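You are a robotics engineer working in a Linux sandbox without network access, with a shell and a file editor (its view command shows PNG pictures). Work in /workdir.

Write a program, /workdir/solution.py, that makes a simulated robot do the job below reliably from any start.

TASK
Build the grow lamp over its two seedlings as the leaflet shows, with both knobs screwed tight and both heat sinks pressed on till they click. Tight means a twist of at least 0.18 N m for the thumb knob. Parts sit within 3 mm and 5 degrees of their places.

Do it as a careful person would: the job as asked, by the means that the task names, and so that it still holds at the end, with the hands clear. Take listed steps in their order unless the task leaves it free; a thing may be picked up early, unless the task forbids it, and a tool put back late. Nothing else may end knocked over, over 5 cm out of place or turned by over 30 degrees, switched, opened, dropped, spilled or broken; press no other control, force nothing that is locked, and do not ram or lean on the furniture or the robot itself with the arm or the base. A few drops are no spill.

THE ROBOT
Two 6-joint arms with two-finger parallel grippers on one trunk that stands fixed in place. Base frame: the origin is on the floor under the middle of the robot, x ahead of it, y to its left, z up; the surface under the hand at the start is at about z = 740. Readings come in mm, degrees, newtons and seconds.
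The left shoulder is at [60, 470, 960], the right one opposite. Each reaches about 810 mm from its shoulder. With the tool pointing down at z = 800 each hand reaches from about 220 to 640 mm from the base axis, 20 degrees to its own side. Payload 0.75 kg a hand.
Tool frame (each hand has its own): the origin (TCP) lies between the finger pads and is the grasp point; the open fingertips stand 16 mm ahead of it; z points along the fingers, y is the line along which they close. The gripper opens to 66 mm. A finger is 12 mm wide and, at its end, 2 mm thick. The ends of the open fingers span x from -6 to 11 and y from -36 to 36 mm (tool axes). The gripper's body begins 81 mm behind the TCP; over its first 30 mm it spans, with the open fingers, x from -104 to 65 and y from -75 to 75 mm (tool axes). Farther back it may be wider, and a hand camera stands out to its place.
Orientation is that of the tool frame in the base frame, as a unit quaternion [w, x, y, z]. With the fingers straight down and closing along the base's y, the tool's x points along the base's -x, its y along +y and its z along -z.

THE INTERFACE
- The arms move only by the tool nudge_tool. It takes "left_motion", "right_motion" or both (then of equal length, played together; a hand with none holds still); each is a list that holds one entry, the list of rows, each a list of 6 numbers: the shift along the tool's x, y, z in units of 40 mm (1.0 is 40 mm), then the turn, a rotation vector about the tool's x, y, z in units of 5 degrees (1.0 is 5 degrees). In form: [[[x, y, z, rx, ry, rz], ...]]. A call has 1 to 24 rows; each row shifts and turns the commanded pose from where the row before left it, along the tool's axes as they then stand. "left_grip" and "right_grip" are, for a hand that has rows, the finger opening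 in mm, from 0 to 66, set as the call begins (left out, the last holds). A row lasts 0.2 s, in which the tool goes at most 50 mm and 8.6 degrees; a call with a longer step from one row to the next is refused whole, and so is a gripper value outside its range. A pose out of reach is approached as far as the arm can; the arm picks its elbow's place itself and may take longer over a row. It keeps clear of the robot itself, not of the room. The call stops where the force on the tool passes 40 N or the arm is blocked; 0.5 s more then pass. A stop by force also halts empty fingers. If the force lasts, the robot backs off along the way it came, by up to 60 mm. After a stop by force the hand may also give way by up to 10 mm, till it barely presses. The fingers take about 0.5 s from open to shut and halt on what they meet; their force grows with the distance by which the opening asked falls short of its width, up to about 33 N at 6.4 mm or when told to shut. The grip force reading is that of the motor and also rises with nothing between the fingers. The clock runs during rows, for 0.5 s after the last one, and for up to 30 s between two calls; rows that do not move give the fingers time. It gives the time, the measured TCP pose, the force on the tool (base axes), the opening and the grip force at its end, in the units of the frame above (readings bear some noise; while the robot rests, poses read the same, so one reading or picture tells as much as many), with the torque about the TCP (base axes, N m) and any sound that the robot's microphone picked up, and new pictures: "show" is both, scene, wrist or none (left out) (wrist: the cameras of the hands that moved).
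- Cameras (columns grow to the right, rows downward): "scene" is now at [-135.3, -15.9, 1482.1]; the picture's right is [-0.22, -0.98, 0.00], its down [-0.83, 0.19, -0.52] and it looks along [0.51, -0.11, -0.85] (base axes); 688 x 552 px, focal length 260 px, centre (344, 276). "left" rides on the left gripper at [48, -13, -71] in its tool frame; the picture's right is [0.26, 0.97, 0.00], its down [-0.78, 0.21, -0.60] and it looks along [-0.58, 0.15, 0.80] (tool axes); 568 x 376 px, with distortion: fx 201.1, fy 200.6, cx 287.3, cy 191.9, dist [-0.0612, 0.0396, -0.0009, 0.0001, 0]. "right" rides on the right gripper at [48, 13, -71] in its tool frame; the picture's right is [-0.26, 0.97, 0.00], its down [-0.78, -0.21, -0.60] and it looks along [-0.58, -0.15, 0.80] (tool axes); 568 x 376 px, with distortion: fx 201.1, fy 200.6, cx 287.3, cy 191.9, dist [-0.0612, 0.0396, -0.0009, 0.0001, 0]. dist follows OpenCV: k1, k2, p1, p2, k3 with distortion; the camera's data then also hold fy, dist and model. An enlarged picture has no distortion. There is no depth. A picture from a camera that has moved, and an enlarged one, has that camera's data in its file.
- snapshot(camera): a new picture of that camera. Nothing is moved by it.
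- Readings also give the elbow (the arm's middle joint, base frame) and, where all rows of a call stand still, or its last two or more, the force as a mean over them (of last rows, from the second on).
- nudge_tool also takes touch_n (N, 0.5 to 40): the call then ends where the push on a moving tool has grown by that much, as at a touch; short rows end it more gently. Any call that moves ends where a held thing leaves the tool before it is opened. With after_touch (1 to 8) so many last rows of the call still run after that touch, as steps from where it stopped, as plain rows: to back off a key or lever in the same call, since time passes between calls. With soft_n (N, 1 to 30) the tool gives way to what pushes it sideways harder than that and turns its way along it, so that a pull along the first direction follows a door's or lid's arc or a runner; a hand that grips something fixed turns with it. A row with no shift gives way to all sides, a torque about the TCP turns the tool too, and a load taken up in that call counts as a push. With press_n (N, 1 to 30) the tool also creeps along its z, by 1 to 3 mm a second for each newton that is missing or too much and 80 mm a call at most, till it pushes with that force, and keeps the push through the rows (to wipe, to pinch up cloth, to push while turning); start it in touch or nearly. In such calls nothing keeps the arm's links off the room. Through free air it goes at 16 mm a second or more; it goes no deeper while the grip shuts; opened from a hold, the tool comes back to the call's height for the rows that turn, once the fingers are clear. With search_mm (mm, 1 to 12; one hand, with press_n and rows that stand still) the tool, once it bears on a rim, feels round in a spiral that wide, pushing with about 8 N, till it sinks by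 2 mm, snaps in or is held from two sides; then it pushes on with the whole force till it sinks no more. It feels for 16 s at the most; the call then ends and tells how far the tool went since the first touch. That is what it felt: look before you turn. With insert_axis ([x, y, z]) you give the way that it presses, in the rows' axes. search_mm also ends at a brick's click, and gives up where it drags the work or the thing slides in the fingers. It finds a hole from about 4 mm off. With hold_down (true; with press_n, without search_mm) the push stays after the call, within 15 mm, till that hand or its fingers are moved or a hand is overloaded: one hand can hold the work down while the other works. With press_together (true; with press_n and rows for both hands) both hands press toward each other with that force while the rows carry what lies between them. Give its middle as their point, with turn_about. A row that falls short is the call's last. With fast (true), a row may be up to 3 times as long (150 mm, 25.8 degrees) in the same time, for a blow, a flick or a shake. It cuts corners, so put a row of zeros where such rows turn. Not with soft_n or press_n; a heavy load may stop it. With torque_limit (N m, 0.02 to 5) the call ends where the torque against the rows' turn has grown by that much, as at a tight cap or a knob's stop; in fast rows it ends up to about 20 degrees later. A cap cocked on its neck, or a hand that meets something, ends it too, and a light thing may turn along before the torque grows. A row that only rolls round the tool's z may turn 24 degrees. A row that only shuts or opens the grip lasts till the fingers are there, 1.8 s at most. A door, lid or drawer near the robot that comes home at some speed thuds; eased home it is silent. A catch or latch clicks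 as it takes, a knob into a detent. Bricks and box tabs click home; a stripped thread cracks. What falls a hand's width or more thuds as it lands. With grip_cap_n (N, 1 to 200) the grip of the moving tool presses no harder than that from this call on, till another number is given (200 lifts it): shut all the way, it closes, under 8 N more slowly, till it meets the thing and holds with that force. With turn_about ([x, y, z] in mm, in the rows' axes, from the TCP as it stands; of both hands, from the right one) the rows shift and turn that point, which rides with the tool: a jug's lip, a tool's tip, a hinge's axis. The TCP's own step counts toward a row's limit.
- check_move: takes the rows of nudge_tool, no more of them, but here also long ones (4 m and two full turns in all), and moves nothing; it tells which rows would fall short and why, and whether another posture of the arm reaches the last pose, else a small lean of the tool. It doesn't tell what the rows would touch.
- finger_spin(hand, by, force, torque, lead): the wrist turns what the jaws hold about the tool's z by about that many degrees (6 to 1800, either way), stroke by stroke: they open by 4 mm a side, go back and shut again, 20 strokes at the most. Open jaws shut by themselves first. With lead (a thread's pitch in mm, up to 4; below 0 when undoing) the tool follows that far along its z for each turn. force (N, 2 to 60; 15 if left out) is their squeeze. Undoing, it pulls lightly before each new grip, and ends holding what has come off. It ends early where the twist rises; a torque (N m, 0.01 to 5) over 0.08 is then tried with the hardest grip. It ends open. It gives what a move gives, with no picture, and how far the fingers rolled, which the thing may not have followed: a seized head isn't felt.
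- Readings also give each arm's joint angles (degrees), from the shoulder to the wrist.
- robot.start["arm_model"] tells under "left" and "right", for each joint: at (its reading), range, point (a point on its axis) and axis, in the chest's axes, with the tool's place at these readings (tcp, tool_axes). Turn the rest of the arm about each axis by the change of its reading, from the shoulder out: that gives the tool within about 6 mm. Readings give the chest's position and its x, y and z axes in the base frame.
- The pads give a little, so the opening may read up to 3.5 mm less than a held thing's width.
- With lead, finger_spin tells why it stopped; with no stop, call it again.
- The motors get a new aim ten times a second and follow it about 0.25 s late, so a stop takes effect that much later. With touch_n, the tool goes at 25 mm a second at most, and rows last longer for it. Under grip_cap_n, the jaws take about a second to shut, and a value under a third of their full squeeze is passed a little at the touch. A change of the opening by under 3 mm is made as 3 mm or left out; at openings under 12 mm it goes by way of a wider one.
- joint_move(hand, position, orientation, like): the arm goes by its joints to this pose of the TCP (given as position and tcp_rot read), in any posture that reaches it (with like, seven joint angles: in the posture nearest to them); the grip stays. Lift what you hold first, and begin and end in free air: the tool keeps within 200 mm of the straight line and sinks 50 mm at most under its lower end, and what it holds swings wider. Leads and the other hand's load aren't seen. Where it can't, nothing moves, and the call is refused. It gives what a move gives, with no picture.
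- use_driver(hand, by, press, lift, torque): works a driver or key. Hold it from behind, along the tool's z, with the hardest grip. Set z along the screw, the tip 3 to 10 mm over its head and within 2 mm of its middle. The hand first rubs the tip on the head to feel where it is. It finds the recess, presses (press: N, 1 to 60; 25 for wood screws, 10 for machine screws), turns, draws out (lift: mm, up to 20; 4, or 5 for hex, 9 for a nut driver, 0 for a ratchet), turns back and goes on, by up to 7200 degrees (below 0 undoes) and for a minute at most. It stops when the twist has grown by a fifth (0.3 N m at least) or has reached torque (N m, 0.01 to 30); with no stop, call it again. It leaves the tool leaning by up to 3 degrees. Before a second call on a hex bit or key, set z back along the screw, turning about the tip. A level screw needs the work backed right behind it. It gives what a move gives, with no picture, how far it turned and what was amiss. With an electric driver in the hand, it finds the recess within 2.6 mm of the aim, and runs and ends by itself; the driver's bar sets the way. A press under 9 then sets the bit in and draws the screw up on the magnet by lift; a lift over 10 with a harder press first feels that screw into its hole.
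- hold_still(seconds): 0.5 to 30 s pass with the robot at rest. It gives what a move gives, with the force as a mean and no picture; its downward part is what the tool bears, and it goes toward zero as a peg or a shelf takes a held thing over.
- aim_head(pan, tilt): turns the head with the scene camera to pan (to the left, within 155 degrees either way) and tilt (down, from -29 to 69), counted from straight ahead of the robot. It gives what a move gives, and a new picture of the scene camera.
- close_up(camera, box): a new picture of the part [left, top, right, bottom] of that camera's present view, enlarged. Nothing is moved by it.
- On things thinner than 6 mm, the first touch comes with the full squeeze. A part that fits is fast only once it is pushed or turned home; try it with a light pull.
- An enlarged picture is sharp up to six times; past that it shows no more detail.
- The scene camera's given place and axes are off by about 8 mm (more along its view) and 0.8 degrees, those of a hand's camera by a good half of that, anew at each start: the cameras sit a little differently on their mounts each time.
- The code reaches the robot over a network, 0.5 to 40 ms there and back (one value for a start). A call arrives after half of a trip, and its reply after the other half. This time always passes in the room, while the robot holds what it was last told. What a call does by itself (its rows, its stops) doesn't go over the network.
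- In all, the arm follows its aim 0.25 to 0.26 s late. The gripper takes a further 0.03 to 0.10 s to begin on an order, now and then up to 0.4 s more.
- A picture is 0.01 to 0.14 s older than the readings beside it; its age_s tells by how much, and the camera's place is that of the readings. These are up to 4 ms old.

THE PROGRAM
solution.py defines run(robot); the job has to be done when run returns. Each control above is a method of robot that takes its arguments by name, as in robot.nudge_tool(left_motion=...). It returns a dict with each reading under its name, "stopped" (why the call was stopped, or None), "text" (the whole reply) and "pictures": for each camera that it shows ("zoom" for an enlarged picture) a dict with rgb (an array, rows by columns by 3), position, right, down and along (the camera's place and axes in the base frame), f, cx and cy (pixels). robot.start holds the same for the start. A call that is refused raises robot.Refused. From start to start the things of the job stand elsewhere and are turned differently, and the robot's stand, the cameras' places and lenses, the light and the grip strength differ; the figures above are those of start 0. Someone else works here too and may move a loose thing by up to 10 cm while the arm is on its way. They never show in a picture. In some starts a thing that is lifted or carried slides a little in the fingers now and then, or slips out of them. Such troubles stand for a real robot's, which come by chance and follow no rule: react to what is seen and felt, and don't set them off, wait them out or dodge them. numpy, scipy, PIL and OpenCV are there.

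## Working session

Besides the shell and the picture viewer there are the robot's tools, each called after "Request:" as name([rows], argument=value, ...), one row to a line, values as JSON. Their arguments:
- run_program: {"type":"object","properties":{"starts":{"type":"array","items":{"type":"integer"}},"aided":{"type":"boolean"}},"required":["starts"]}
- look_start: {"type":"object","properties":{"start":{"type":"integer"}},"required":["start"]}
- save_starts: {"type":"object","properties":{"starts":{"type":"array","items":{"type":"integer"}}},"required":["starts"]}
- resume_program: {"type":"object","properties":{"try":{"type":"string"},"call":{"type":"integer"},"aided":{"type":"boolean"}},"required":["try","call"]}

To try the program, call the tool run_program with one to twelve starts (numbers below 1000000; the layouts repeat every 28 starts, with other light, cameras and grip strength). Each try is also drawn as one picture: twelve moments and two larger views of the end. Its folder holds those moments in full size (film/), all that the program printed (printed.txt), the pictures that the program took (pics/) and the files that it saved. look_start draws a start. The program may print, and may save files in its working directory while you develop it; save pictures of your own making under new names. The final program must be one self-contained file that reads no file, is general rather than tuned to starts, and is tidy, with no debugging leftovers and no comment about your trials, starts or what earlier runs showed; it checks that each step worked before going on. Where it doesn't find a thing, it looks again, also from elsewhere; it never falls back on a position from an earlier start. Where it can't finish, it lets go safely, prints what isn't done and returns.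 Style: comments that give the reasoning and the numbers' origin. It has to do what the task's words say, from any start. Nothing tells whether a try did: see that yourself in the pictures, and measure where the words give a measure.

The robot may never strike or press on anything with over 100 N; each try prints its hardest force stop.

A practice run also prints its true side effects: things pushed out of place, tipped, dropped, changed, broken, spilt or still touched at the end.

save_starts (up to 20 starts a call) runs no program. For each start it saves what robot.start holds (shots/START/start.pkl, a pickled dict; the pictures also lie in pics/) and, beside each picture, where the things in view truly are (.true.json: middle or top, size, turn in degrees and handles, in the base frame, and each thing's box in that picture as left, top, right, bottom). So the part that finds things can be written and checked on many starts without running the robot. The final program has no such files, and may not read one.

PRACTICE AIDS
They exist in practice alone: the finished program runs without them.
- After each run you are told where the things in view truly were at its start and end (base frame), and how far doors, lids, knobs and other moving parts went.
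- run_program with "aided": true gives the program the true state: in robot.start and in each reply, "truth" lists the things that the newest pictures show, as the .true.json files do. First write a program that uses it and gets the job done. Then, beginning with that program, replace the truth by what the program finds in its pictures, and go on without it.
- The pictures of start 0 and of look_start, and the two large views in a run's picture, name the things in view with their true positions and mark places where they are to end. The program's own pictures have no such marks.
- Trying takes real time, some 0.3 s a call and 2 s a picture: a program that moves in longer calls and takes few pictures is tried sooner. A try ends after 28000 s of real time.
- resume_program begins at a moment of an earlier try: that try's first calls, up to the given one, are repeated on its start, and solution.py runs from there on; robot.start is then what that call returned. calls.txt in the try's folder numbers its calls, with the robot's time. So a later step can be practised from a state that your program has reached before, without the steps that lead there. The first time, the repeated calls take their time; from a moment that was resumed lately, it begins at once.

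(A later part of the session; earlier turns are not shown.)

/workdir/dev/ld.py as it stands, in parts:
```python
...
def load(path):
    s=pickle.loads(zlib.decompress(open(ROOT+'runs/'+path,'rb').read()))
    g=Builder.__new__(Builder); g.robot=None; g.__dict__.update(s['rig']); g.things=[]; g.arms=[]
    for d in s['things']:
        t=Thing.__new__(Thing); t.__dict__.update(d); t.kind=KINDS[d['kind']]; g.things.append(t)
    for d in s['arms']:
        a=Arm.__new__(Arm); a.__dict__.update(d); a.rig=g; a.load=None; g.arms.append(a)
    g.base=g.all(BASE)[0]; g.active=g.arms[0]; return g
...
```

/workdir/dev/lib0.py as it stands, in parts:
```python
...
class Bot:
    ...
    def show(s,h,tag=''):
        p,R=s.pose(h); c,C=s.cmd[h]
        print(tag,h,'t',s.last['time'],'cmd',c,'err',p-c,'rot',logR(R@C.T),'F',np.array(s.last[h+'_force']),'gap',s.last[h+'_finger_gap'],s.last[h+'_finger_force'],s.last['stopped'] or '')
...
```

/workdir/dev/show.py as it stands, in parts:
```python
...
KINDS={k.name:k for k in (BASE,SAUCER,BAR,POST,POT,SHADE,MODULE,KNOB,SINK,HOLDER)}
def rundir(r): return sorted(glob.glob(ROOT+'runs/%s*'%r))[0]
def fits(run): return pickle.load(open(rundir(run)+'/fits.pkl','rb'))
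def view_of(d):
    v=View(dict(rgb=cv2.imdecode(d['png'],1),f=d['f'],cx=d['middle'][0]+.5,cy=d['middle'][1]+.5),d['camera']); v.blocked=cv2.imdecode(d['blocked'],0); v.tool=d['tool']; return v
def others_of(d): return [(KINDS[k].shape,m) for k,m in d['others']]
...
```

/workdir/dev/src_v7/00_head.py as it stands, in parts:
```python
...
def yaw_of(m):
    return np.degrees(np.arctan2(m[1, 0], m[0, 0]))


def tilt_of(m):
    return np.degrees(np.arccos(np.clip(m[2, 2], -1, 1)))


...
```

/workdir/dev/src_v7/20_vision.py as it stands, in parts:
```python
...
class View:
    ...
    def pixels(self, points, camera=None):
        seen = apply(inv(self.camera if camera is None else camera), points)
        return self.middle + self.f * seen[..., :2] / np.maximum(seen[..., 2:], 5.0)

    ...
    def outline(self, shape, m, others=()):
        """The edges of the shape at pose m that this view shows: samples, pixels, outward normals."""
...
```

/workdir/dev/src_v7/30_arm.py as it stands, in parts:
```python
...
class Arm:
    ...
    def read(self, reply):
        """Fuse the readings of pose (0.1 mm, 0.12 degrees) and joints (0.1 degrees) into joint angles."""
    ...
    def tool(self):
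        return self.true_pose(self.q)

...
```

```bash
cd /workdir; awk '/mount pot/{c++} c==1' runs/031_start43/out.txt | head -24 | cut -c1-170; cat dev/show.py | head -30; cat dev/st.py; ls runs/031_start57 runs/031_start43
```

```text
  87   160 mount pot place[454  66 758]
  87   160   plan pot[425 308 740] place[454  66 758] -> (0.35,L,(0,0,0),place[454  66 758],(225,0,0))
  87   160   plan pot[296 235 740] place[454  66 758] -> (0.15,L,(315,0,0),place[454  66 758],(225,0,0))
  87   160   pick L pot[296 235 740] (315,0,0)
  89   167     fit#49 pot 0.81 [298.52 229.01 739.4 ] yaw 0.0 tilt 0.3 d [ 2.3 -5.6 -0.6 -0.2 -0.2  0. ]
  90   169     glide 1 err [ 0.3 -0.5 -0.2] [ 0.   0.2 -0. ]
  91   171     line z792.4 err [0.7 1.  0.2] [-0.1 -0.  -0.1] F [1.6, -1.6, 3.1] 66.0
  92   172     line z788.4 err [0.4 0.9 0.2] [-0.  -0.  -0.1] F [1.8, -1.6, 4.2] 66.0
  93   174     grip (0, 15, 4) 51.6 16.2
  94   175     line z817.0 err [-1.6  0.3 -1.5] [0.3 0.1 0.1] F [-1.5, 1.8, -6.7] 51.6
  94   175   put L place[454  66 758] (225,0,0)
  96   179     fit#50 pot 0.46 [465.9   47.5  784.37] yaw -6.6 tilt 0.7 d [ 2.   1.3 -0.5  0.2 -0.2 -0. ]
  96   179     fit#51 pot 0.38 [466.85  47.1  780.3 ] yaw -6.6 tilt 0.7 d [ 1.4  0.5  0.4  0.5  0.2 -0. ]
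  96   179     fit#52 pot 0.47 [465.34  47.42 786.54] yaw -6.6 tilt 0.6 d [ 2.4  1.8 -3.3  0.2  0.  -0. ]
  96   179     fit#53 pot 0.22 [462.79  53.35 782.41] yaw -6.2 tilt 9.5 d [ 2.6  0.6 -3.  -0.6 -1.1 -0. ]
  96   179     fit#54 pot 0.25 [464.29  51.91 780.9 ] yaw -6.4 tilt 7.7 d [ 1.1 -0.4  0.6  0.4  0.7  0. ]
  96   179     fit#55 pot 0.32 [464.62  48.5  788.58] yaw -6.3 tilt 8.5 d [-1.   1.7 -1.7  0.1 -0.   0. ]
  96   179     fit#56 pot 0.34 [470.12  42.89 783.4 ] yaw -6.5 tilt 6.9 d [ 0.8  1.2 -1.8 -0.3 -0.6  0. ]
  96   179     fit#57 pot 0.35 [470.72  42.32 782.8 ] yaw -6.4 tilt 8.0 d [ 1.5  0.9  2.5 -0.1  0.4 -0. ]
  96   179     fit#58 pot 0.27 [467.19  44.55 789.99] yaw -6.5 tilt 5.0 d [ 2.2  2.1 -0.   0.2 -2.6 -0. ]
  96   179     fit#59 pot 0.22 [461.09  54.22 782.97] yaw -6.0 tilt 11.3 d [ 3.1  1.1 -2.7 -0.2  5.1 -0. ]
  96   179     fit#60 pot 0.23 [461.5   53.57 782.43] yaw -6.1 tilt 10.6 d [ 2.   1.2  1.8 -0.1  5.9 -0. ]
  96   179     fit#61 pot 0.30 [464.43  48.91 788.02] yaw -5.9 tilt 12.6 d [-2.9  1.6 -2.7  0.1  3.8  0. ]
  96   179     fit#62 pot 0.37 [473.41  37.12 785.32] yaw -5.5 tilt 16.4 d [ 0.6  1.9 -1.2  0.1  0.9 -0. ]
# show.py run i j k... : overlays of fits
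exec(open('/workdir/dev/base.py').read()); exec(src('15'))
KINDS={k.name:k for k in (BASE,SAUCER,BAR,POST,POT,SHADE,MODULE,KNOB,SINK,HOLDER)}
def rundir(r): return sorted(glob.glob(ROOT+'runs/%s*'%r))[0]
def fits(run): return pickle.load(open(rundir(run)+'/fits.pkl','rb'))
def view_of(d):
    v=View(dict(rgb=cv2.imdecode(d['png'],1),f=d['f'],cx=d['middle'][0]+.5,cy=d['middle'][1]+.5),d['camera']); v.blocked=cv2.imdecode(d['blocked'],0); v.tool=d['tool']; return v
def others_of(d): return [(KINDS[k].shape,m) for k,m in d['others']]
def picture(d,m=None,label='',crop=False):
    im=draw(view_of(d),[(KINDS[d['kind']].shape,d['result'][0] if m is None else m)],2,.6,others_of(d),crop); cv2.putText(im,label,(5,30),0,1,(0,0,255),2); return im
def grid_sheet(ims,cols=3,w=500,name='a'):
    h=w*376//568; S=np.zeros((-(-len(ims)//cols)*h,cols*w,3),np.uint8)
    for i,im in enumerate(ims):
        s=min(w/im.shape[1],h/im.shape[0]); im=cv2.resize(im,None,fx=s,fy=s,interpolation=cv2.INTER_AREA)[:h,:w]; S[i//cols*h:i//cols*h+im.shape[0],i%cols*w:i%cols*w+im.shape[1]]=im
    cv2.imwrite(ROOT+'pics/%s.png'%name,S)
if __name__=='__main__':
    F=fits(sys.argv[1]); I=list(map(int,sys.argv[2:])); ims=[picture(F[i],label='%d %.2f'%(i,F[i]['result'][1])) for i in I]
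    grid_sheet(ims,*((2,720) if len(I)<=4 else (3,500)))
exec(open('/workdir/dev/ld.py').read())
ims=[cv2.imdecode(pickle.load(open(ROOT+'runs/'+p,'rb'))['rgb'],1)[...,::-1] for p in sys.argv[1:]]
ims=[cv2.resize(im,(1400,int(1400*im.shape[0]/im.shape[1]))) if len(ims)==1 else cv2.resize(im,(1000,int(1000*im.shape[0]/im.shape[1]))) for im in ims]
cv2.imwrite(ROOT+'pics/a.png',np.vstack(ims))
runs/031_start43:
calls.txt
clutter.png
cp_0.bin
cp_1.bin
cp_2.bin
film
film.png
first.pkl
fits.pkl
log.pkl
out.txt
pics
printed.txt
solution.py
stock_1.pkl
stock_10.pkl
stock_11.pkl
stock_12.pkl
stock_13.pkl
stock_14.pkl
stock_15.pkl
stock_16.pkl
stock_17.pkl
stock_18.pkl
stock_19.pkl
stock_2.pkl
stock_20.pkl
stock_21.pkl
stock_22.pkl
stock_23.pkl
stock_24.pkl
stock_25.pkl
stock_26.pkl
stock_27.pkl
stock_28.pkl
stock_29.pkl
stock_3.pkl
stock_30.pkl
stock_31.pkl
stock_32.pkl
stock_33.pkl
stock_34.pkl
stock_35.pkl
stock_36.pkl
stock_37.pkl
stock_38.pkl
stock_39.pkl
stock_4.pkl
stock_40.pkl
stock_41.pkl
stock_42.pkl
stock_43.pkl
stock_44.pkl
stock_45.pkl
stock_46.pkl
stock_47.pkl
stock_48.pkl
stock_49.pkl
stock_5.pkl
stock_50.pkl
stock_51.pkl
stock_52.pkl
stock_53.pkl
stock_54.pkl
stock_55.pkl
stock_56.pkl
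stock_57.pkl
stock_58.pkl
stock_6.pkl
stock_7.pkl
stock_8.pkl
stock_9.pkl

runs/031_start57:
calls.txt
clutter.png
cp_0.bin
cp_1.bin
cp_2.bin
film
film.png
first.pkl
fits.pkl
log.pkl
out.txt
pics
printed.txt
solution.py
stock_1.pkl
stock_10.pkl
stock_11.pkl
stock_12.pkl
stock_13.pkl
stock_14.pkl
stock_15.pkl
stock_16.pkl
stock_17.pkl
stock_18.pkl
stock_19.pkl
stock_2.pkl
stock_20.pkl
stock_21.pkl
stock_22.pkl
stock_23.pkl
stock_24.pkl
stock_25.pkl
stock_26.pkl
stock_27.pkl
stock_28.pkl
stock_29.pkl
stock_3.pkl
stock_30.pkl
stock_31.pkl
stock_32.pkl
stock_33.pkl
stock_34.pkl
stock_35.pkl
stock_36.pkl
stock_37.pkl
stock_38.pkl
stock_39.pkl
stock_4.pkl
stock_40.pkl
stock_41.pkl
stock_42.pkl
stock_43.pkl
stock_44.pkl
stock_45.pkl
stock_46.pkl
stock_47.pkl
stock_48.pkl
stock_49.pkl
stock_5.pkl
stock_50.pkl
stock_51.pkl
stock_52.pkl
stock_53.pkl
stock_54.pkl
stock_55.pkl
stock_6.pkl
stock_7.pkl
stock_8.pkl
stock_9.pkl
```

```bash
cd /workdir; export OMP_NUM_THREADS=1; python3 dev/show.py 031_start43 49 50 70 72
```

```text
(no output)
```

View /workdir/pics/a.png

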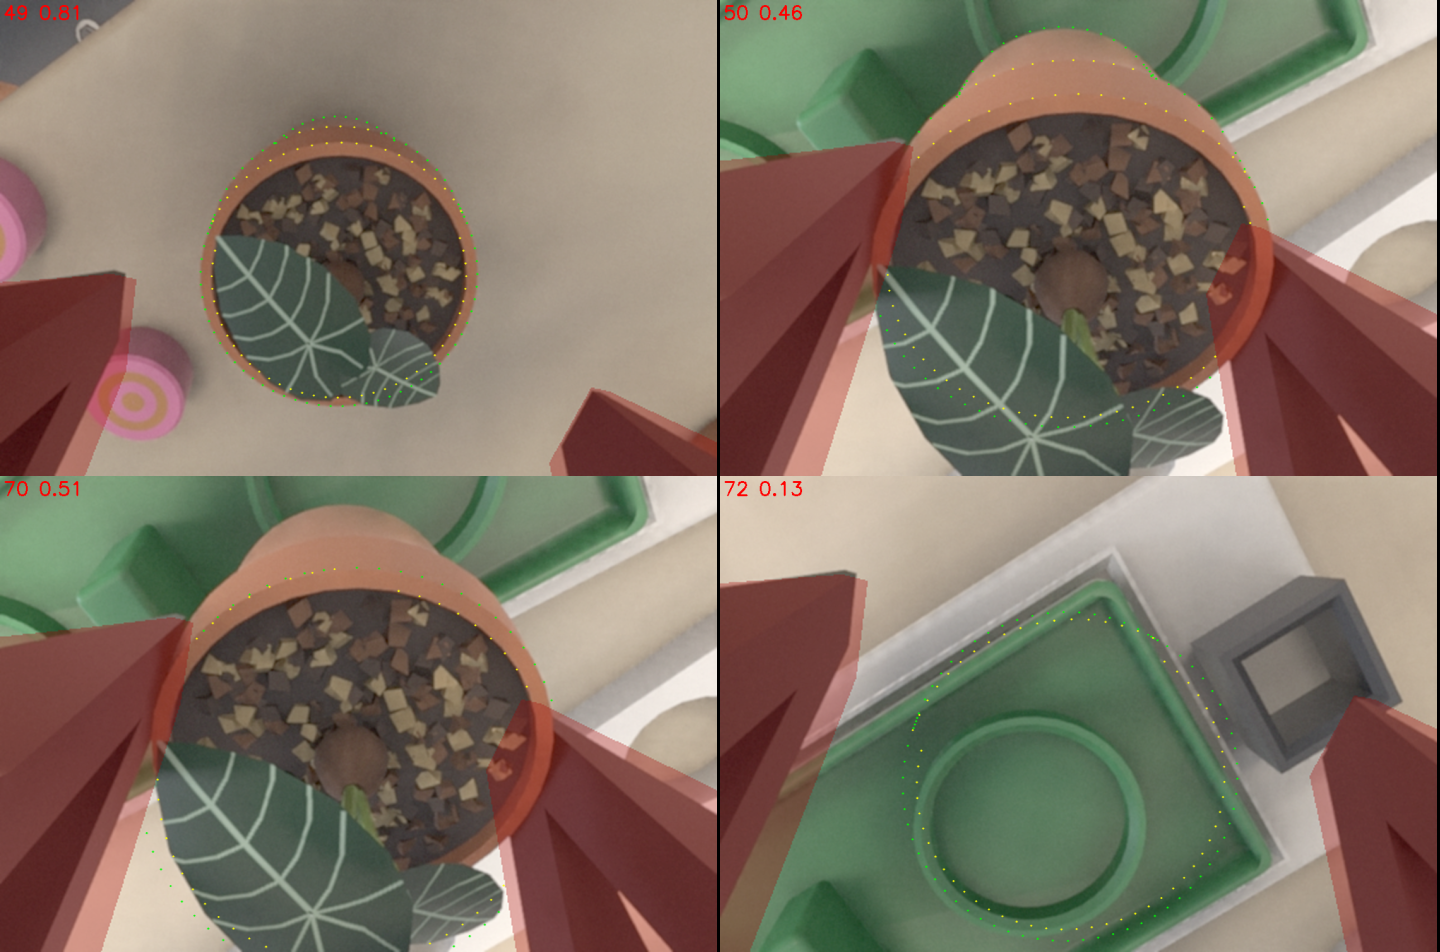

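```bash
cd /workdir; for s in 40 41 49; do echo "=== $s"; grep -n -B14 "TROUBLE" runs/031_start$s/out.txt | cut -c1-165; done
```

```text
=== 40
245- 230   352     fit#77 post 0.83 [505.62 -58.61 788.51] yaw 1.7 tilt 0.6 d [ 0.1 -0.1 -0.1  0.1  0.1 -0.2]
246- 233   357       glide 3 err [ 0.4 -0.3  0.8] [0.  0.1 0. ]
247- 234   358       line z900.3 err [0.3 0.2 0.8] [0.  0.  0.1] F [0.1, -0.3, 1.6] 19.1
248- 235   359       line z896.3 err [0.9 0.1 1.7] [-0.   0.   0.1] F [0.2, -0.9, 3.2] 19.1
249- 236   360       line z892.3 err [ 1.6 -0.8  5.3] [-0.4  0.3  0.3] F [3.5, -1.9, 6.8] 19.1
250- 236   360     tap L place[507 -57 756] [509.9 -48.1 876.8] -> 20.83
251- 237   361     line z912.2 err [-0.8  0.7 -3.2] [ 0.3 -0.   0.2] F [9.1, -7.7, -4.4] 19.1
252- 238   361     fit#78 post 0.85 [510.88 -60.11 790.44] yaw 2.5 tilt 0.3 d [ 0.3  0.1  0.  -0.  -0.5  0.5]
253- 240   363     fit#79 post 0.87 [507.1  -58.87 819.06] yaw 1.2 tilt 0.3 d [-0.7 -0.1  0.1  0.   0.4 -0.5]
254- 241   363     fit#80 base 0.00 [504.27  60.96 741.33] yaw 91.4 tilt 0.4 d [-0.  0. -0.  0.  0.  0.]
255- 242   363     fit#81 base 0.00 [504.27  60.96 741.33] yaw 91.4 tilt 0.4 d [-0.  0. -0.  0.  0.  0.]
256- 244   366     fit#82 post 0.90 [458.77 -56.39 823.09] yaw 1.2 tilt 0.5 d [ 1.1  0.1 -0.1 -0.1 -1.   0.3]
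257- 245   366     fit#83 base 0.00 [504.27  60.96 741.33] yaw 91.4 tilt 0.4 d [-0.  0. -0.  0.  0.  0.]
258- 246   366     fit#84 base 0.00 [504.27  60.96 741.33] yaw 91.4 tilt 0.4 d [-0.  0. -0.  0.  0.  0.]
259: 246   366     TROUBLE the place for the post is not seen
--
921- 931  1522     push 10 tool [499.64  14.88 967.35] yaw 135.5 gap 0.0 24.3 F [10.1, -11.1, 18.3] T [-0.26, -0.11, -0.06]
922- 932  1523     push 14 tool [499.33  14.72 967.58] yaw 135.3 gap 0.0 24.6 F [-7.6, 5.9, 12.4] T [-0.32, -0.17, 0.01]
923- 933  1524     push 18 tool [499.56  14.83 967.55] yaw 135.2 gap 0.0 24.2 F [-2.5, 1.3, 18.3] T [-0.1, -0.04, 0.02]
924- 934  1525   !! nudge_tool None ['heard: snap']
925- 934  1525     push 22 tool [499.94  14.2  967.25] yaw 135.2 gap 0.0 24.0 F [-9.4, 7.6, 17.9] T [-0.32, -0.15, -0.05]
926- 936  1528   line z984.0 err [-1.6  0.7 -2. ] [ 0.1  0.4 -0.1] F [-10.6, 10.3, -4.4] 0.0
927- 936  1528 straighten heat sink[504 112 920] bar[504  60 895]
928- 938  1530   fit#204 heat sink 0.88 [501.06 112.2  919.3 ] yaw 91.7 tilt 0.4 d [ 0.3  2.8 -1.1 -0.3 -0.1 -0.2]
929- 939  1530   fit#205 bar 0.88 [502.    60.6  894.57] yaw 91.5 tilt 0.4 d [ 0.3  1.7 -0.5 -0.  -0.1  0.6]
930- 939  1530 straighten heat sink[507  11 920] bar[502  61 895]
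931- 941  1533   fit#206 heat sink 0.81 [503.94   9.54 918.77] yaw -92.5 tilt 0.2 d [ 1.2 -3.2 -1.6  0.4  0.  -2.7]
932- 942  1533   fit#207 bar 0.87 [503.1   61.15 893.62] yaw 91.6 tilt 0.4 d [ 0.5 -1.1 -0.9  0.1 -0.2  0.1]
933- 943  1535   glide 1 err [-1.  -0.4 -0. ] [-0.  -0.1 -0. ]
934- 944  1536   line z943.8 err [-0.3  0.   8.3] [-0.4 -0.3  0. ] F [3.7, -3.9, 2.5] 66.0
935: 944  1536   TROUBLE the fingers met something over the heat sink
=== 41
419- 284   476     fit#216 post 0.00 [436.7   48.2  755.53] yaw 2.6 tilt 0.2 d [-0.  0.  0. -0. -0. -0.]
420- 285   476     fit#217 post 0.00 [436.7   48.2  755.53] yaw 2.6 tilt 0.2 d [-0.  0.  0. -0. -0. -0.]
421- 287   479     fit#218 bar 0.80 [493.19 -65.04 935.61] yaw 90.9 tilt 0.5 d [ 0.4  1.1  0.1 -0.1 -0.1 -0.3]
422- 288   479     fit#219 post 0.00 [436.7   48.2  755.53] yaw 2.6 tilt 0.2 d [-0.  0.  0. -0. -0. -0.]
423- 289   479     fit#220 post 0.00 [436.7   48.2  755.53] yaw 2.6 tilt 0.2 d [-0.  0.  0. -0. -0. -0.]
424- 291   482     fit#221 bar 0.84 [445.2  -68.77 937.65] yaw 91.3 tilt 0.2 d [-0.3  1.1  0.3  0.  -0.1  0.4]
425- 292   482     fit#222 post 0.00 [ 443.08 -186.6   754.33] yaw 1.1 tilt 0.3 d [-0. -0.  0. -0.  0. -0.]
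426- 293   482     fit#223 post 0.00 [ 443.08 -186.6   754.33] yaw 1.1 tilt 0.3 d [-0. -0.  0. -0.  0. -0.]
427- 295   484     fit#224 bar 0.84 [395.35 -69.78 939.49] yaw 91.2 tilt 0.3 d [-0.  -0.6  0.   0.1 -0.  -0. ]
428- 296   484     fit#225 post 0.00 [ 443.08 -186.6   754.33] yaw 1.1 tilt 0.3 d [-0. -0.  0. -0.  0. -0.]
429- 297   484     fit#226 post 0.00 [ 443.08 -186.6   754.33] yaw 1.1 tilt 0.3 d [-0. -0.  0. -0.  0. -0.]
430- 299   487     fit#227 bar 0.87 [492.28 -67.66 935.84] yaw 91.2 tilt 1.0 d [ 0.  -1.8  0.   0.   0.   0.2]
431- 300   487     fit#228 post 0.00 [ 443.08 -186.6   754.33] yaw 1.1 tilt 0.3 d [-0. -0.  0. -0.  0. -0.]
432- 301   487     fit#229 post 0.00 [ 443.08 -186.6   754.33] yaw 1.1 tilt 0.3 d [-0. -0.  0. -0.  0. -0.]
433: 301   487     TROUBLE the place for the bar is not seen
=== 49
240- 208   367     grip (40,) 40.1 0.1
241- 209   370     line z945.4 err [-0.2  0.3 -1.1] [0.  0.  0.1] F [1.2, -2.3, -4.2] 40.1
242- 210   370     fit#78 post 0.87 [435.2   98.34 754.58] yaw 86.2 tilt 1.0 d [-0.2  3.4  0.1  1.1  0.  -0.3]
243- 210   370   sits L post[435  98 755] place[437 100 755] -> True
244- 210   370     miss [-2.2  2.  -0. ] tilt 1.0 yaw -0.1 true None
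245- 210   370 CHECKPOINT 4 call 210
246- 210   370 mount post place[ 422 -135  755]
247- 210   370   plan post[490 198 750] place[ 422 -135  755] -> (6.88,L,(180,0,0),spot[300   0 740],(270,0,0))
248- 210   370   pick L post[490 198 750] (180,0,0)
249- 212   375     fit#79 post 0.67 [480.31 203.19 750.15] yaw 125.8 tilt 0.5 d [9.9 4.6 0.2 0.3 0.2 1.4]
250- 213   377     glide 1 err [-0.1  0.2  1.4] [-0.   0.  -0.3]
251- 214   379     line z875.2 err [0.5 0.2 0.8] [-0.1 -0.1 -0.3] F [2.4, -1.2, 4.4] 40.1
252- 215   380     line z871.2 err [-0.3  0.4 -0.4] [-0.1 -0.  -0.3] F [0.8, -1.4, 4.3] 40.1
253- 216   382     grip (0, 200, 4) 27.0 32.7
254: 216   382     TROUBLE the fingers shut to 27.0 mm on the post
```

```bash
cd /workdir; for s in 48 42; do echo "=== $s"; grep -n -B7 "TROUBLE" runs/031_start$s/out.txt | cut -c1-165; done; grep -n "drag\|pick . bar\|make_room" runs/031_start48/out.txt | cut -c1-150
```

```text
=== 48
297- 262   422 mount bar place[490  15 895]
298- 262   422   plan bar[596  97 740] place[490  15 895] -> (10.00,L,(180,20,30),place[490  15 895],(180,20,30))
299- 262   422   pick L bar[596  97 740] (180,20,30)
300- 265   433     line z783.1 err [-2.3 -0.5 -4.2] [ 0.1  0.4 -0.3] F [-19.8, 9.3, 1.9] 65.9
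301- 266   433     fit#79 bar 0.94 [595.61  95.53 739.56] yaw 93.8 tilt 0.2 d [-1.3  0.3 -0.4  0.2  0.1 -0.2]
302- 268   437     glide 2 err [0.5 0.2 0.2] [ 0.1  0.  -0.1]
303- 269   438     line z762.1 err [4.3 0.8 9.7] [-0.4 -0.7  0.3] F [-6.3, 2.7, 4.1] 65.9
304: 269   438     TROUBLE the fingers met something over the bar
--
308- 272   443     survey [597.7  127.07 771.99]
309- 280   449       stock#5 gone () new () missing ()
310- 280   449   plan bar[596  96 740] place[490  15 895] -> (10.03,L,(180,20,30),place[490  15 895],(180,20,30))
311- 280   449   pick L bar[596  96 740] (180,20,30)
312- 282   456     fit#80 bar 0.94 [595.54  95.66 739.12] yaw 93.8 tilt 0.3 d [ 0.1  0.1 -0.4  0.1  0.   0. ]
313- 286   463     glide 4 err [-1.  -2.9 -4.4] [0.  0.2 0.2]
314- 287   464     line z761.7 err [ 7.4  0.8 17. ] [-1.  -1.4 -0.1] F [-26.3, 12.4, 5.1] 65.9
315: 287   464     TROUBLE the fingers met something over the bar
--
320- 298   475       stock#6 gone () new () missing ()
321- 298   475   plan bar[596  96 739] place[490  15 895] -> (10.03,L,(180,20,30),place[490  15 895],(180,20,30))
322- 298   475   pick L bar[596  96 739] (180,20,30)
323- 300   483     line z782.2 err [-2.9 -0.6 -7. ] [ 0.2  0.8 -0. ] F [8.9, -4.2, 1.2] 65.9
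324- 301   483     fit#81 bar 0.94 [595.78  95.34 739.66] yaw 93.7 tilt 0.3 d [-0.3 -0.2  0.5 -0.   0.  -0. ]
325- 305   490     glide 4 err [1.8 0.8 2.7] [-0.4 -0.2  0.1]
326- 306   491     line z762.3 err [ 5.1  1.7 12.7] [-0.6 -1.   0.1] F [-24.2, 11.8, 4.6] 65.9
327: 306   491     TROUBLE the fingers met something over the bar
=== 42
687- 680  1180     fit#161 shade 0.77 [ 491.12 -210.9   739.96] yaw 0.0 tilt 0.6 d [-3.2  2.  -0.   0.3  0.5  0. ]
688- 681  1182     glide 1 err [0.3 0.4 1.5] [ 0.1 -0.3 -0.1]
689- 682  1183     line z787.9 err [-1.  -0.2 -1.9] [-0.2  0.4 -0.1] F [-1.4, -1.3, 2.5] 65.5
690- 683  1184     line z783.9 err [ 1.5 -0.1  1.3] [ 0.1 -0.2  0. ] F [2.8, 2.2, 4.1] 65.5
691- 684  1186     grip (0, 200, 4) 44.1 33.1
692- 685  1187     line z814.9 err [-1.6  0.8 -3.1] [-0.1  0.5  0.1] F [-0.7, -1.2, -6.3] 44.1
693- 685  1187   put R spot[360   0 740] (60,5,0)
694: 686  1192     TROUBLE the shade slipped out of the fingers
78:  68   130 make_room (bar[609  78 740]) (pot[490 -38 757],pot[489  66 758],post[ 490 -104  754],post[488 132 756]) (post[594 281 750],post[528 273 
79:  68   130   drag bar[609  78 740] L ([607.6 130.8 761. ],[602.6 139.5 761. ],[597.6 148.1 761. ],[592.6 156.8 761. ],[587.6 165.5 761. ])
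90:  86   154 make_room (bar[608  79 740]) (pot[490 -38 757],pot[489  66 758],post[ 490 -104  754],post[488 132 756]) (post[594 281 750],post[528 273 
91:  86   154   drag bar[608  79 740] L ([607.2 131.7 761. ],[602.2 140.3 761. ],[597.2 149.  761. ],[592.2 157.7 761. ],[587.2 166.3 761. ])
137: 135   227   make_room (pot[682 293 740])
150: 138   235   make_room (pot[682 293 740])
299: 262   422   pick L bar[596  97 740] (180,20,30)
311: 280   449   pick L bar[596  96 740] (180,20,30)
322: 298   475   pick L bar[596  96 739] (180,20,30)
333: 316   501   pick L bar[596  95 740] (180,35,0)
```

```bash
cd /workdir; export OMP_NUM_THREADS=1; grep -n "fit#.* base\|move_lamp\| tap " runs/031_start40/out.txt | sed -n '28,60p' | cut -c1-150; echo; awk '/mount bar/{f=1} f' runs/031_start41/out.txt | head -120 | grep -v "fit#.* bar\|line z\|glide" | head -30 | cut -c1-150;  python3 dev/show.py 031_start40 80 83; cp pics/a.png pics/b.png; python3 dev/show.py 031_start41 219 222
```

```text
30:  39    82   fit#27 base 0.85 [505.98  62.3  738.86] yaw 91.4 tilt 0.7 d [-0.1 -0.7 -1.1 -0.6 -0.3  0.1]
31:  39    82   fit#28 base 0.86 [503.23  60.42 740.02] yaw 91.4 tilt 0.3 d [ 0.3  0.4  0.   0.2 -0.2  0.1]
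32:  39    82   fit#29 base 0.92 [503.37  59.45 739.55] yaw 91.3 tilt 0.0 d [-0.6  0.3 -0.5  0.  -0.  -0. ]
33:  39    82   fit#30 base 0.88 [503.99  59.02 739.79] yaw 91.4 tilt 0.2 d [-1.1 -0.3 -0.2 -0.1 -0.2  0.1]
34:  39    82   fit#31 base 0.92 [504.08  59.66 739.51] yaw 91.2 tilt 0.2 d [-0.4 -0.4 -0.5  0.2 -0.1 -0.1]
35:  39    82   fit#32 base 0.88 [503.8   59.94 739.82] yaw 91.3 tilt 0.2 d [ 0.6 -0.1 -0.2  0.1  0.2 -0. ]
36:  39    82   fit#33 base 0.80 [503.45  59.73 740.82] yaw 91.4 tilt 0.3 d [ 0.4  1.   0.8 -0.2 -0.2  0.1]
37:  39    82   fit#34 base 0.85 [504.79  61.74 738.61] yaw 91.5 tilt 0.5 d [ 1.6 -1.4 -1.4 -0.5 -0.2  0.1]
38:  39    82   fit#35 base 0.86 [502.94  60.44 740.06] yaw 91.5 tilt 0.4 d [ 0.3  0.5  0.1  0.3 -0.2  0.1]
39:  39    82   fit#36 base 0.92 [503.13  59.5  739.6 ] yaw 91.4 tilt 0.1 d [-0.6  0.3 -0.4  0.  -0.1 -0. ]
40:  39    82   fit#37 base 0.88 [503.7   59.03 739.79] yaw 91.6 tilt 0.2 d [-1.9 -0.2 -0.2 -0.1 -0.2  0.2]
41:  39    82   fit#38 base 0.92 [503.81  59.67 739.58] yaw 91.3 tilt 0.2 d [-0.5 -0.4 -0.4  0.1 -0.2 -0.1]
42:  39    82   fit#39 base 0.88 [503.53  59.96 739.88] yaw 91.4 tilt 0.3 d [ 0.6 -0.1 -0.1  0.3  0.2 -0. ]
43:  39    82   fit#40 base 0.80 [503.18  59.86 740.75] yaw 91.5 tilt 0.2 d [-0.3  1.   0.7 -0.1 -0.2  0.1]
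44:  39    82   fit#41 base 0.85 [504.78  61.75 738.6 ] yaw 91.5 tilt 0.5 d [ 1.6 -1.4 -1.4 -0.5 -0.2  0.1]
63:  58   118     fit#46 base 0.85 [503.63  60.56 740.17] yaw 91.4 tilt 0.1 d [ 0.4 -0.2  0.2  0.   0.1 -0. ]
67:  64   128     tap L place[504  61 755] [503.5  62.9 784.7] -> 5.82
76:  73   139     tap L place[504  61 755] [502.1  63.  790.2] -> 1.81
120: 116   198     tap L place[501 114 757] [502.1 114.4 806. ] -> -1.06
152: 141   233     tap L place[504   9 759] [504.3  11.3 807.9] -> -3.08
178: 157   256     fit#68 base 0.97 [501.51  60.   741.54] yaw 91.4 tilt 0.4 d [-0.4  2.   0.9  0.3  0.2  0. ]
189: 170   272     tap L place[499 178 755] [498.6 179.6 876.3] -> -0.83
208: 184   294     fit#72 base 0.87 [504.27  60.96 741.33] yaw 91.4 tilt 0.4 d [ 0.9 -2.7 -0.2 -0.  -0.  -0. ]
215: 193   307     tap L place[507 -57 756] [508.3 -51.7 877.5] -> 20.90
222: 202   318     tap L place[507 -57 756] [507.6 -50.8 878. ] -> 17.51
229: 211   329     tap L place[507 -57 756] [508.3 -49.  877.9] -> 18.98
236: 220   341     tap L place[507 -57 756] [509.1 -46.4 877.6] -> 18.67
243: 228   350     tap L place[507 -57 756] [506.3 -47.1 876.7] -> 20.64
250: 236   360     tap L place[507 -57 756] [509.9 -48.1 876.8] -> 20.83
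254: 241   363     fit#80 base 0.00 [504.27  60.96 741.33] yaw 91.4 tilt 0.4 d [-0.  0. -0.  0.  0.  0.]
255: 242   363     fit#81 base 0.00 [504.27  60.96 741.33] yaw 91.4 tilt 0.4 d [-0.  0. -0.  0.  0.  0.]
257: 245   366     fit#83 base 0.00 [504.27  60.96 741.33] yaw 91.4 tilt 0.4 d [-0.  0. -0.  0.  0.  0.]
258: 246   366     fit#84 base 0.00 [504.27  60.96 741.33] yaw 91.4 tilt 0.4 d [-0.  0. -0.  0.  0.  0.]

 200   358 mount bar place[441 -68 894]
 200   358   plan bar[556 -64 740] place[441 -68 894] -> (10.27,R,(0,20,30),place[441 -68 894],(0,20,30))
 200   358   pick R bar[556 -64 740] (0,20,30)
 209   374     grip (0, 200, 4) 51.7 26.6
 210   376   put R place[441 -68 894] (0,20,30)
 213   381     fit#101 post 0.87 [436.7   48.2  755.53] yaw 2.6 tilt 0.2 d [-0.1 -2.7  1.   0.  -0.  -0.3]
 216   387     fit#123 post 0.75 [ 443.08 -186.6   754.33] yaw 1.1 tilt 0.3 d [-1.   0.1  0.1 -0.2  0.2  0.4]
 230   408     tap R place[440 -69 895] [ 441.7 -100.6  913.7] -> 24.83
 238   422     tap R place[440 -69 895] [ 441.1 -103.1  913.3] -> 24.13
```

View /workdir/pics/b.png

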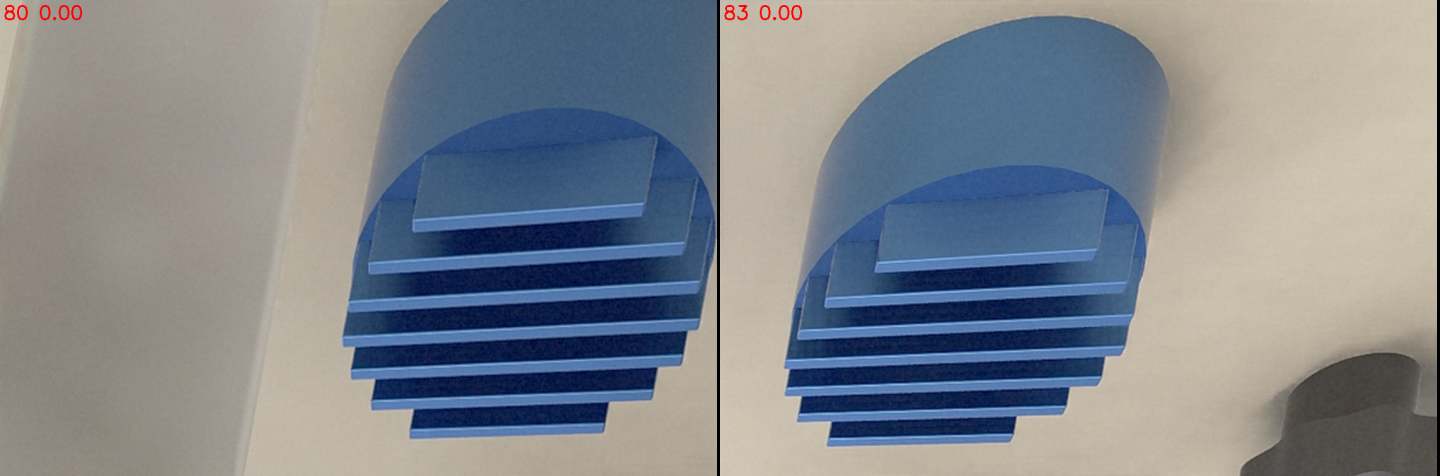

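```bash
cd /workdir; export OMP_NUM_THREADS=1; cat > /tmp/q.py <<'E'
import sys; sys.argv=['x']; __name__='m'
exec(open('/workdir/dev/show.py').read())
for run,ids in (('031_start40',(72,79,80,83)),('031_start41',(101,123,219,222))):
    F=fits(run); L=pickle.load(open(rundir(run)+'/log.pkl','rb'))
    for i in ids:
        d=F[i]; v=view_of(d); m=d['ref']; foc=(m@d['frame'])[:3,3]
        print(run,i,d['n'],np.round(L[d['n']-1][1].get('box'),0),'focus',foc.round(0),'px',v.pixels(foc).round(0),'f',round(v.f),'cam',v.camera[:3,3].round(0),'tool',v.tool[:3,3].round(0),round(yaw_of(v.tool)),round(tilt_of(v.tool)))
        print('    others',[(k,m[:3,3].round(0)) for k,m in d['others'] if k in('post','bar')], len(v.outline(KINDS[d['kind']].shape,m)[1]), len(v.outline(KINDS[d['kind']].shape,m,others_of(d))[1]))
E
python3 /tmp/q.py
```

```text
Traceback (most recent call last):
  File "/tmp/q.py", line 2, in <module>
    exec(open('/workdir/dev/show.py').read())
    ~~~~^^^^^^^^^^^^^^^^^^^^^^^^^^^^^^^^^^^^^
  File "<string>", line 2, in <module>
  File "<string>", line 6, in <module>
ModuleNotFoundError: No module named 'data'
```

View /workdir/pics/a.png

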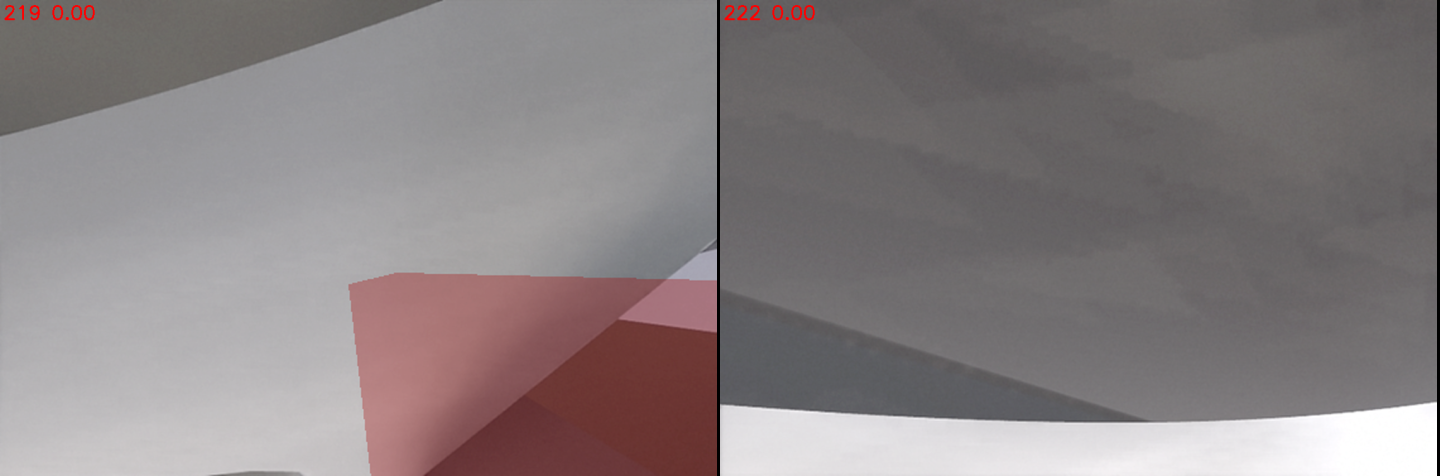

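```bash
cd /workdir/dev; export OMP_NUM_THREADS=1; cp /tmp/q.py q.py; python3 q.py
```

```text
031_start40 72 184 [330.   0. 425.  63.] focus [504. -58. 780.] px [261.  30.] f 1181 cam [442.  60. 959.] tool [456. -29. 940.] 91 135
    others [('post', array([455., -29., 817.])), ('post', array([498., 176., 755.])), ('bar', array([613.,  80., 740.]))] 72 72
031_start40 79 240 [ 92.   0. 517. 281.] focus [508. -55. 934.] px [260. 229.] f 263 cam [498.  43. 948.] tool [509. -48. 939.] 88 129
    others [] 118 118
031_start40 80 241 [294.   0. 389.  63.] focus [507. -57. 780.] px [ 251. -606.] f 1176 cam [498.  43. 948.] tool [508. -48. 939.] 88 129
    others [('post', array([507., -57., 818.])), ('post', array([498., 176., 755.])), ('bar', array([613.,  80., 740.]))] 0 0
031_start40 83 245 [374.   0. 477.  68.] focus [507. -57. 780.] px [ 241. -430.] f 1079 cam [449.  44. 952.] tool [459. -48. 943.] 88 128
    others [('post', array([458., -54., 822.])), ('post', array([498., 176., 755.])), ('bar', array([613.,  80., 740.]))] 0 0
031_start41 101 213 [356.  83. 451. 146.] focus [437.  51. 919.] px [352. 305.] f 1168 cam [ 449.  -78. 1020.] tool [492. -25. 968.] -118 161
    others [('bar', array([506.,   5., 952.])), ('post', array([ 445., -186.,  754.]))] 107 107
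031_start41 123 216 [  0.   9. 137.  99.] focus [ 445. -187.  918.] px [169. 295.] f 789 cam [ 348. -157. 1011.] tool [ 391. -103.  959.] -118 160
    others [('bar', array([406., -72., 945.])), ('post', array([437.,  48., 756.]))] 114 98
031_start41 219 288 [290. 101. 385. 163.] focus [437.  48. 920.] px [309. 275.] f 1176 cam [ 484. -188.  951.] tool [ 493. -102.  949.] -89 124
    others [('bar', array([493., -64., 937.])), ('post', array([ 443., -187.,  754.]))] 62 0
031_start41 222 292 [  0.   0. 227. 150.] focus [ 444. -187.  918.] px [ -723. -2360.] f 486 cam [ 435. -192.  952.] tool [ 444. -106.  951.] -88 124
    others [('bar', array([445., -68., 939.])), ('post', array([437.,  48., 756.]))] 0 0
```

```bash
cd /workdir; awk '/mount bar/{f=1} f' runs/031_start41/out.txt | awk '!/fit#/ || $0 !~ / 0\.[0-5][0-9] \[/' | head -75 | grep -v glide | cut -c1-140
```

```text
 200   358 mount bar place[441 -68 894]
 200   358   plan bar[556 -64 740] place[441 -68 894] -> (10.27,R,(0,20,30),place[441 -68 894],(0,20,30))
 200   358   pick R bar[556 -64 740] (0,20,30)
 207   372     line z762.2 err [2.7 0.  2.8] [ 0.5 -0.5 -0.2] F [-3.8, -1.8, 2.3] 65.9
 208   373     line z758.2 err [ 1.7 -0.5  1.3] [ 0.4 -0.3 -0.2] F [-3.4, -2.2, 2.9] 65.9
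 209   374     grip (0, 200, 4) 51.7 26.6
 210   376     line z789.2 err [-2.1 -1.4 -2.3] [-0.7  0.4  0. ] F [19.4, 9.7, -5.5] 51.7
 210   376   put R place[441 -68 894] (0,20,30)
 213   381     fit#101 post 0.87 [436.7   48.2  755.53] yaw 2.6 tilt 0.2 d [-0.1 -2.7  1.   0.  -0.  -0.3]
 216   387     fit#123 post 0.75 [ 443.08 -186.6   754.33] yaw 1.1 tilt 0.3 d [-1.   0.1  0.1 -0.2  0.2  0.4]
 217   394       line z955.7 err [-0.8  1.4 -0.9] [-0.2  0.  -0.2] F [-11.9, -8.9, -4.7] 51.7
 218   395       line z951.7 err [ 0.9 -0.  -0.7] [ 0.1  0.1 -0. ] F [1.9, 1.1, 1.7] 51.7
 223   402       line z937.7 err [ 0.1 -1.5  0.7] [-0.  -0.  -0.2] F [2.8, 1.4, 5.0] 51.7
 224   402       line z933.7 err [ 0.3 -2.1  2.8] [ 0.1 -0.2 -0.2] F [3.8, 2.5, 6.0] 51.9
 225   403       line z929.7 err [ 0.4 -2.1  4.3] [ 0.2 -0.3 -0.3] F [3.1, 2.5, 6.0] 51.9
 226   404       line z925.7 err [ 0.5 -2.3  4.4] [ 0.2 -0.5 -0.2] F [2.6, 1.9, 6.2] 51.9
 227   406       line z918.7 err [ 0.9 -2.5  4.3] [ 0.1 -0.6 -0.1] F [2.6, 2.7, 6.5] 51.9
 228   407       line z911.7 err [ 0.5 -2.6  4.7] [ 0.1 -0.5 -0.1] F [3.0, 1.7, 6.2] 51.9
 229   408       line z907.7 err [ 0.4 -1.9  4.5] [ 0.1 -0.4 -0. ] F [2.0, 0.3, 5.0] 51.7
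 230   408     tap R place[440 -69 895] [ 441.7 -100.6  913.7] -> 24.83
 231   411     line z924.1 err [-0.3 -0.8 -1.1] [-0.3  0.1 -0.4] F [-1.4, -0.4, -7.2] 51.7
 237   421       line z937.3 err [-0.5 -1.2  1.1] [ 0.1 -0.2  0.1] F [2.1, 1.7, 3.6] 51.7
 238   422       line z933.3 err [ 0.2 -1.4  4.1] [ 0.3 -0.4 -0. ] F [2.1, 1.8, 5.9] 51.7
 238   422     tap R place[440 -69 895] [ 441.1 -103.1  913.3] -> 24.13
 239   423     line z949.2 err [-0.  -1.1 -2.4] [-0.1  0.3 -0.4] F [-1.1, -0.5, -6.1] 51.7
 245   433       line z936.7 err [-0.1  0.1  1.7] [ 0.3 -0.1 -0.1] F [0.3, 0.1, 4.2] 51.9
 246   434       line z932.7 err [ 0.9 -0.5  2.8] [ 0.3 -0.2 -0.1] F [0.5, 0.6, 4.9] 51.7
 247   435       line z928.7 err [ 1.5 -0.5  1.5] [ 0.2 -0.1 -0.2] F [-0.9, -1.4, 5.2] 51.9
 248   436       line z921.7 err [ 1.4 -1.4  2.6] [ 0.1 -0.2 -0.3] F [2.8, 1.2, 5.6] 51.7
 249   437       line z914.7 err [ 1.  -1.1  3. ] [ 0.  -0.2 -0.2] F [1.6, 1.1, 4.6] 51.7
 250   438       line z910.7 err [ 0.8 -1.3  2.7] [ 0.1 -0.2 -0.3] F [2.8, 1.2, 4.5] 51.7
 251   438       fit#198 bar 0.78 [443.72 -75.82 888.92] yaw 90.7 tilt 20.2 d [ 0.9  0.6 -1.5  0.7 -4.2 -0.6]
 251   438     tap R place[440 -69 895] [ 442.  -103.9  912.7] -> 35.19
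 252   441     line z925.4 err [-0.8 -1.2 -4.2] [-0.3  0.4 -0.3] F [-1.5, 0.0, -7.2] 51.7
 258   449       line z935.3 err [ 1.6 -2.   2.2] [ 0.  -0.  -0.3] F [-0.6, -0.9, 3.3] 51.7
 259   450       line z931.3 err [ 2.4 -2.   4.1] [ 0.2 -0.3 -0.3] F [2.8, 0.6, 6.4] 51.7
 260   450       line z927.3 err [ 3.2 -1.9  8.7] [ 0.5 -0.4 -0.4] F [0.9, -1.7, 9.6] 51.7
 260   450     tap R place[440 -69 895] [ 443.6 -103.3  911.3] -> 24.67
 261   452     line z947.7 err [-0.1 -0.4 -1.5] [-0.1  0.4 -0.3] F [-0.7, -0.8, -7.7] 51.7
 262   452     fit#205 bar 0.77 [445.69 -68.28 928.16] yaw 90.5 tilt 1.1 d [-0.  -0.3 -0.1 -0.1 -1.4 -0.2]
 267   459       line z935.2 err [-0.8  0.9  2.2] [ 0.2  0.3 -0.2] F [-5.4, -3.0, 5.3] 51.7
 268   460       line z931.2 err [ 0.9 -0.6  6.5] [ 0.5 -0.  -0.5] F [-1.9, -1.8, 11.6] 51.7
 268   460     tap R place[440 -69 895] [ 441.1 -105.   911.2] -> 26.52
 269   462     line z949.4 err [ 0.2 -0.7 -2.2] [-0.3  0.2 -0.1] F [-1.7, -0.3, -6.6] 51.7
 270   462     fit#208 bar 0.82 [439.99 -70.08 931.94] yaw 90.9 tilt 1.2 d [-0.6 -0.7  2.3 -0.1 -1.4  0.1]
 275   469       line z932.8 err [2.6 0.1 7.7] [ 0.7 -0.3 -0.2] F [1.5, -0.4, 13.9] 51.7
 275   469     tap R place[440 -69 895] [ 445.6 -106.5  908.8] -> 31.66
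 276   470     line z952.0 err [-2.3 -0.8 -9.7] [-0.8  0.7 -0.3] F [-1.2, -0.5, -7.2] 51.7
 277   470     fit#209 bar 0.80 [444.08 -71.03 927.91] yaw 91.3 tilt 0.3 d [-0.3  0.6  0.1  0.   0.  -0.2]
 279   473     fit#210 bar 0.83 [441.21 -68.12 932.7 ] yaw 91.2 tilt 0.5 d [-0.7  0.5  0.  -0.2  0.  -0.3]
 283   476     fit#213 bar 0.77 [392.49 -65.25 936.25] yaw 91.6 tilt 0.3 d [-0.   1.3 -0.   0.  -0.  -0.2]
 283   476     fit#214 bar 0.73 [392.55 -65.25 934.57] yaw 91.5 tilt 1.4 d [ 0.3  1.3  2.6  0.1  1.4 -0.3]
 287   479     fit#218 bar 0.80 [493.19 -65.04 935.61] yaw 90.9 tilt 0.5 d [ 0.4  1.1  0.1 -0.1 -0.1 -0.3]
 291   482     fit#221 bar 0.84 [445.2  -68.77 937.65] yaw 91.3 tilt 0.2 d [-0.3  1.1  0.3  0.  -0.1  0.4]
 295   484     fit#224 bar 0.84 [395.35 -69.78 939.49] yaw 91.2 tilt 0.3 d [-0.  -0.6  0.   0.1 -0.  -0. ]
 299   487     fit#227 bar 0.87 [492.28 -67.66 935.84] yaw 91.2 tilt 1.0 d [ 0.  -1.8  0.   0.   0.   0.2]
 301   487     TROUBLE the place for the bar is not seen
 301   487   recover
 303   489     grip (52.3,) 52.2 0.0
 304   491     line z989.8 err [-1.3 -1.5 -0.5] [ 0.1  0.1 -0.3] F [-1.3, -0.5, -6.9] 51.7
 304   491     put R spot[556 -63 740] (0,20,30)
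 306   494       fit#230 bar 0.89 [555.39 -64.29 756.05] yaw 98.5 tilt 0.2 d [-0.   0.6  0.2  0.   0.1  0. ]
 307   495       line z764.7 err [ 1.   0.8 -0.1] [-0.1 -0.1 -0. ] F [-14.8, -5.3, 3.9] 51.7
 308   496       line z760.7 err [1.5 0.5 3. ] [-0.1 -0.1 -0.1] F [-15.3, -5.9, 6.8] 51.7
 308   496     let_go R bar
 310   498       grip (66.0,) 65.7 0.0
 311   500       line z788.8 err [ 3.  -0.1  3.3] [ 0.5 -0.1 -0.3] F [14.9, 5.8, -6.3] 65.7
 312   500     forget bar[557 -62 751]
```

```bash
cd /workdir; export OMP_NUM_THREADS=1; awk '/mount bar/{f=1} f' runs/031_start41/out.txt | grep "fit#" | head -4 | cut -c1-130; awk '/mount bar/{f=1} f' runs/031_start41/out.txt | grep "fit#.* bar" | head -45 | sort -k5,5nr | head -4 | cut -c1-130; python3 dev/show.py 031_start41 79 80 102 124 198 205
```

```text
 202   364     fit#79 bar 0.47 [556.21 -63.39 739.62] yaw 97.6 tilt 0.5 d [ 0.9 -0.1  0.1  0.1 -0.2 -0.2]
 212   381     fit#80 bar 0.52 [506.64   3.88 951.03] yaw 62.1 tilt 3.6 d [ 1.2 -0.6  1.7  0.3  4.4  0.3]
 212   381     fit#81 bar 0.24 [503.79   3.74 939.69] yaw 62.6 tilt 0.6 d [ 2.2 -2.7 -3.1  0.   1.4  0.8]
 212   381     fit#82 bar 0.41 [506.25   3.13 950.85] yaw 61.7 tilt 2.3 d [ 1.5 -0.8 -2.9 -0.   3.1 -0.1]
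 215   387     fit#104 bar 0.53 [406.39 -72.86 944.14] yaw 62.5 tilt 6.2 d [-1.1  0.2 -5.1 -0.2  1.8  0.1]
 212   381     fit#80 bar 0.52 [506.64   3.88 951.03] yaw 62.1 tilt 3.6 d [ 1.2 -0.6  1.7  0.3  4.4  0.3]
 212   381     fit#88 bar 0.51 [506.57   3.88 951.13] yaw 62.2 tilt 3.6 d [ 0.8 -0.6 -3.2  0.2 -3.6  0.3]
 215   387     fit#102 bar 0.51 [406.43 -72.79 944.06] yaw 62.5 tilt 6.2 d [-1.   0.3 -0.2 -0.2  1.9  0.2]
```

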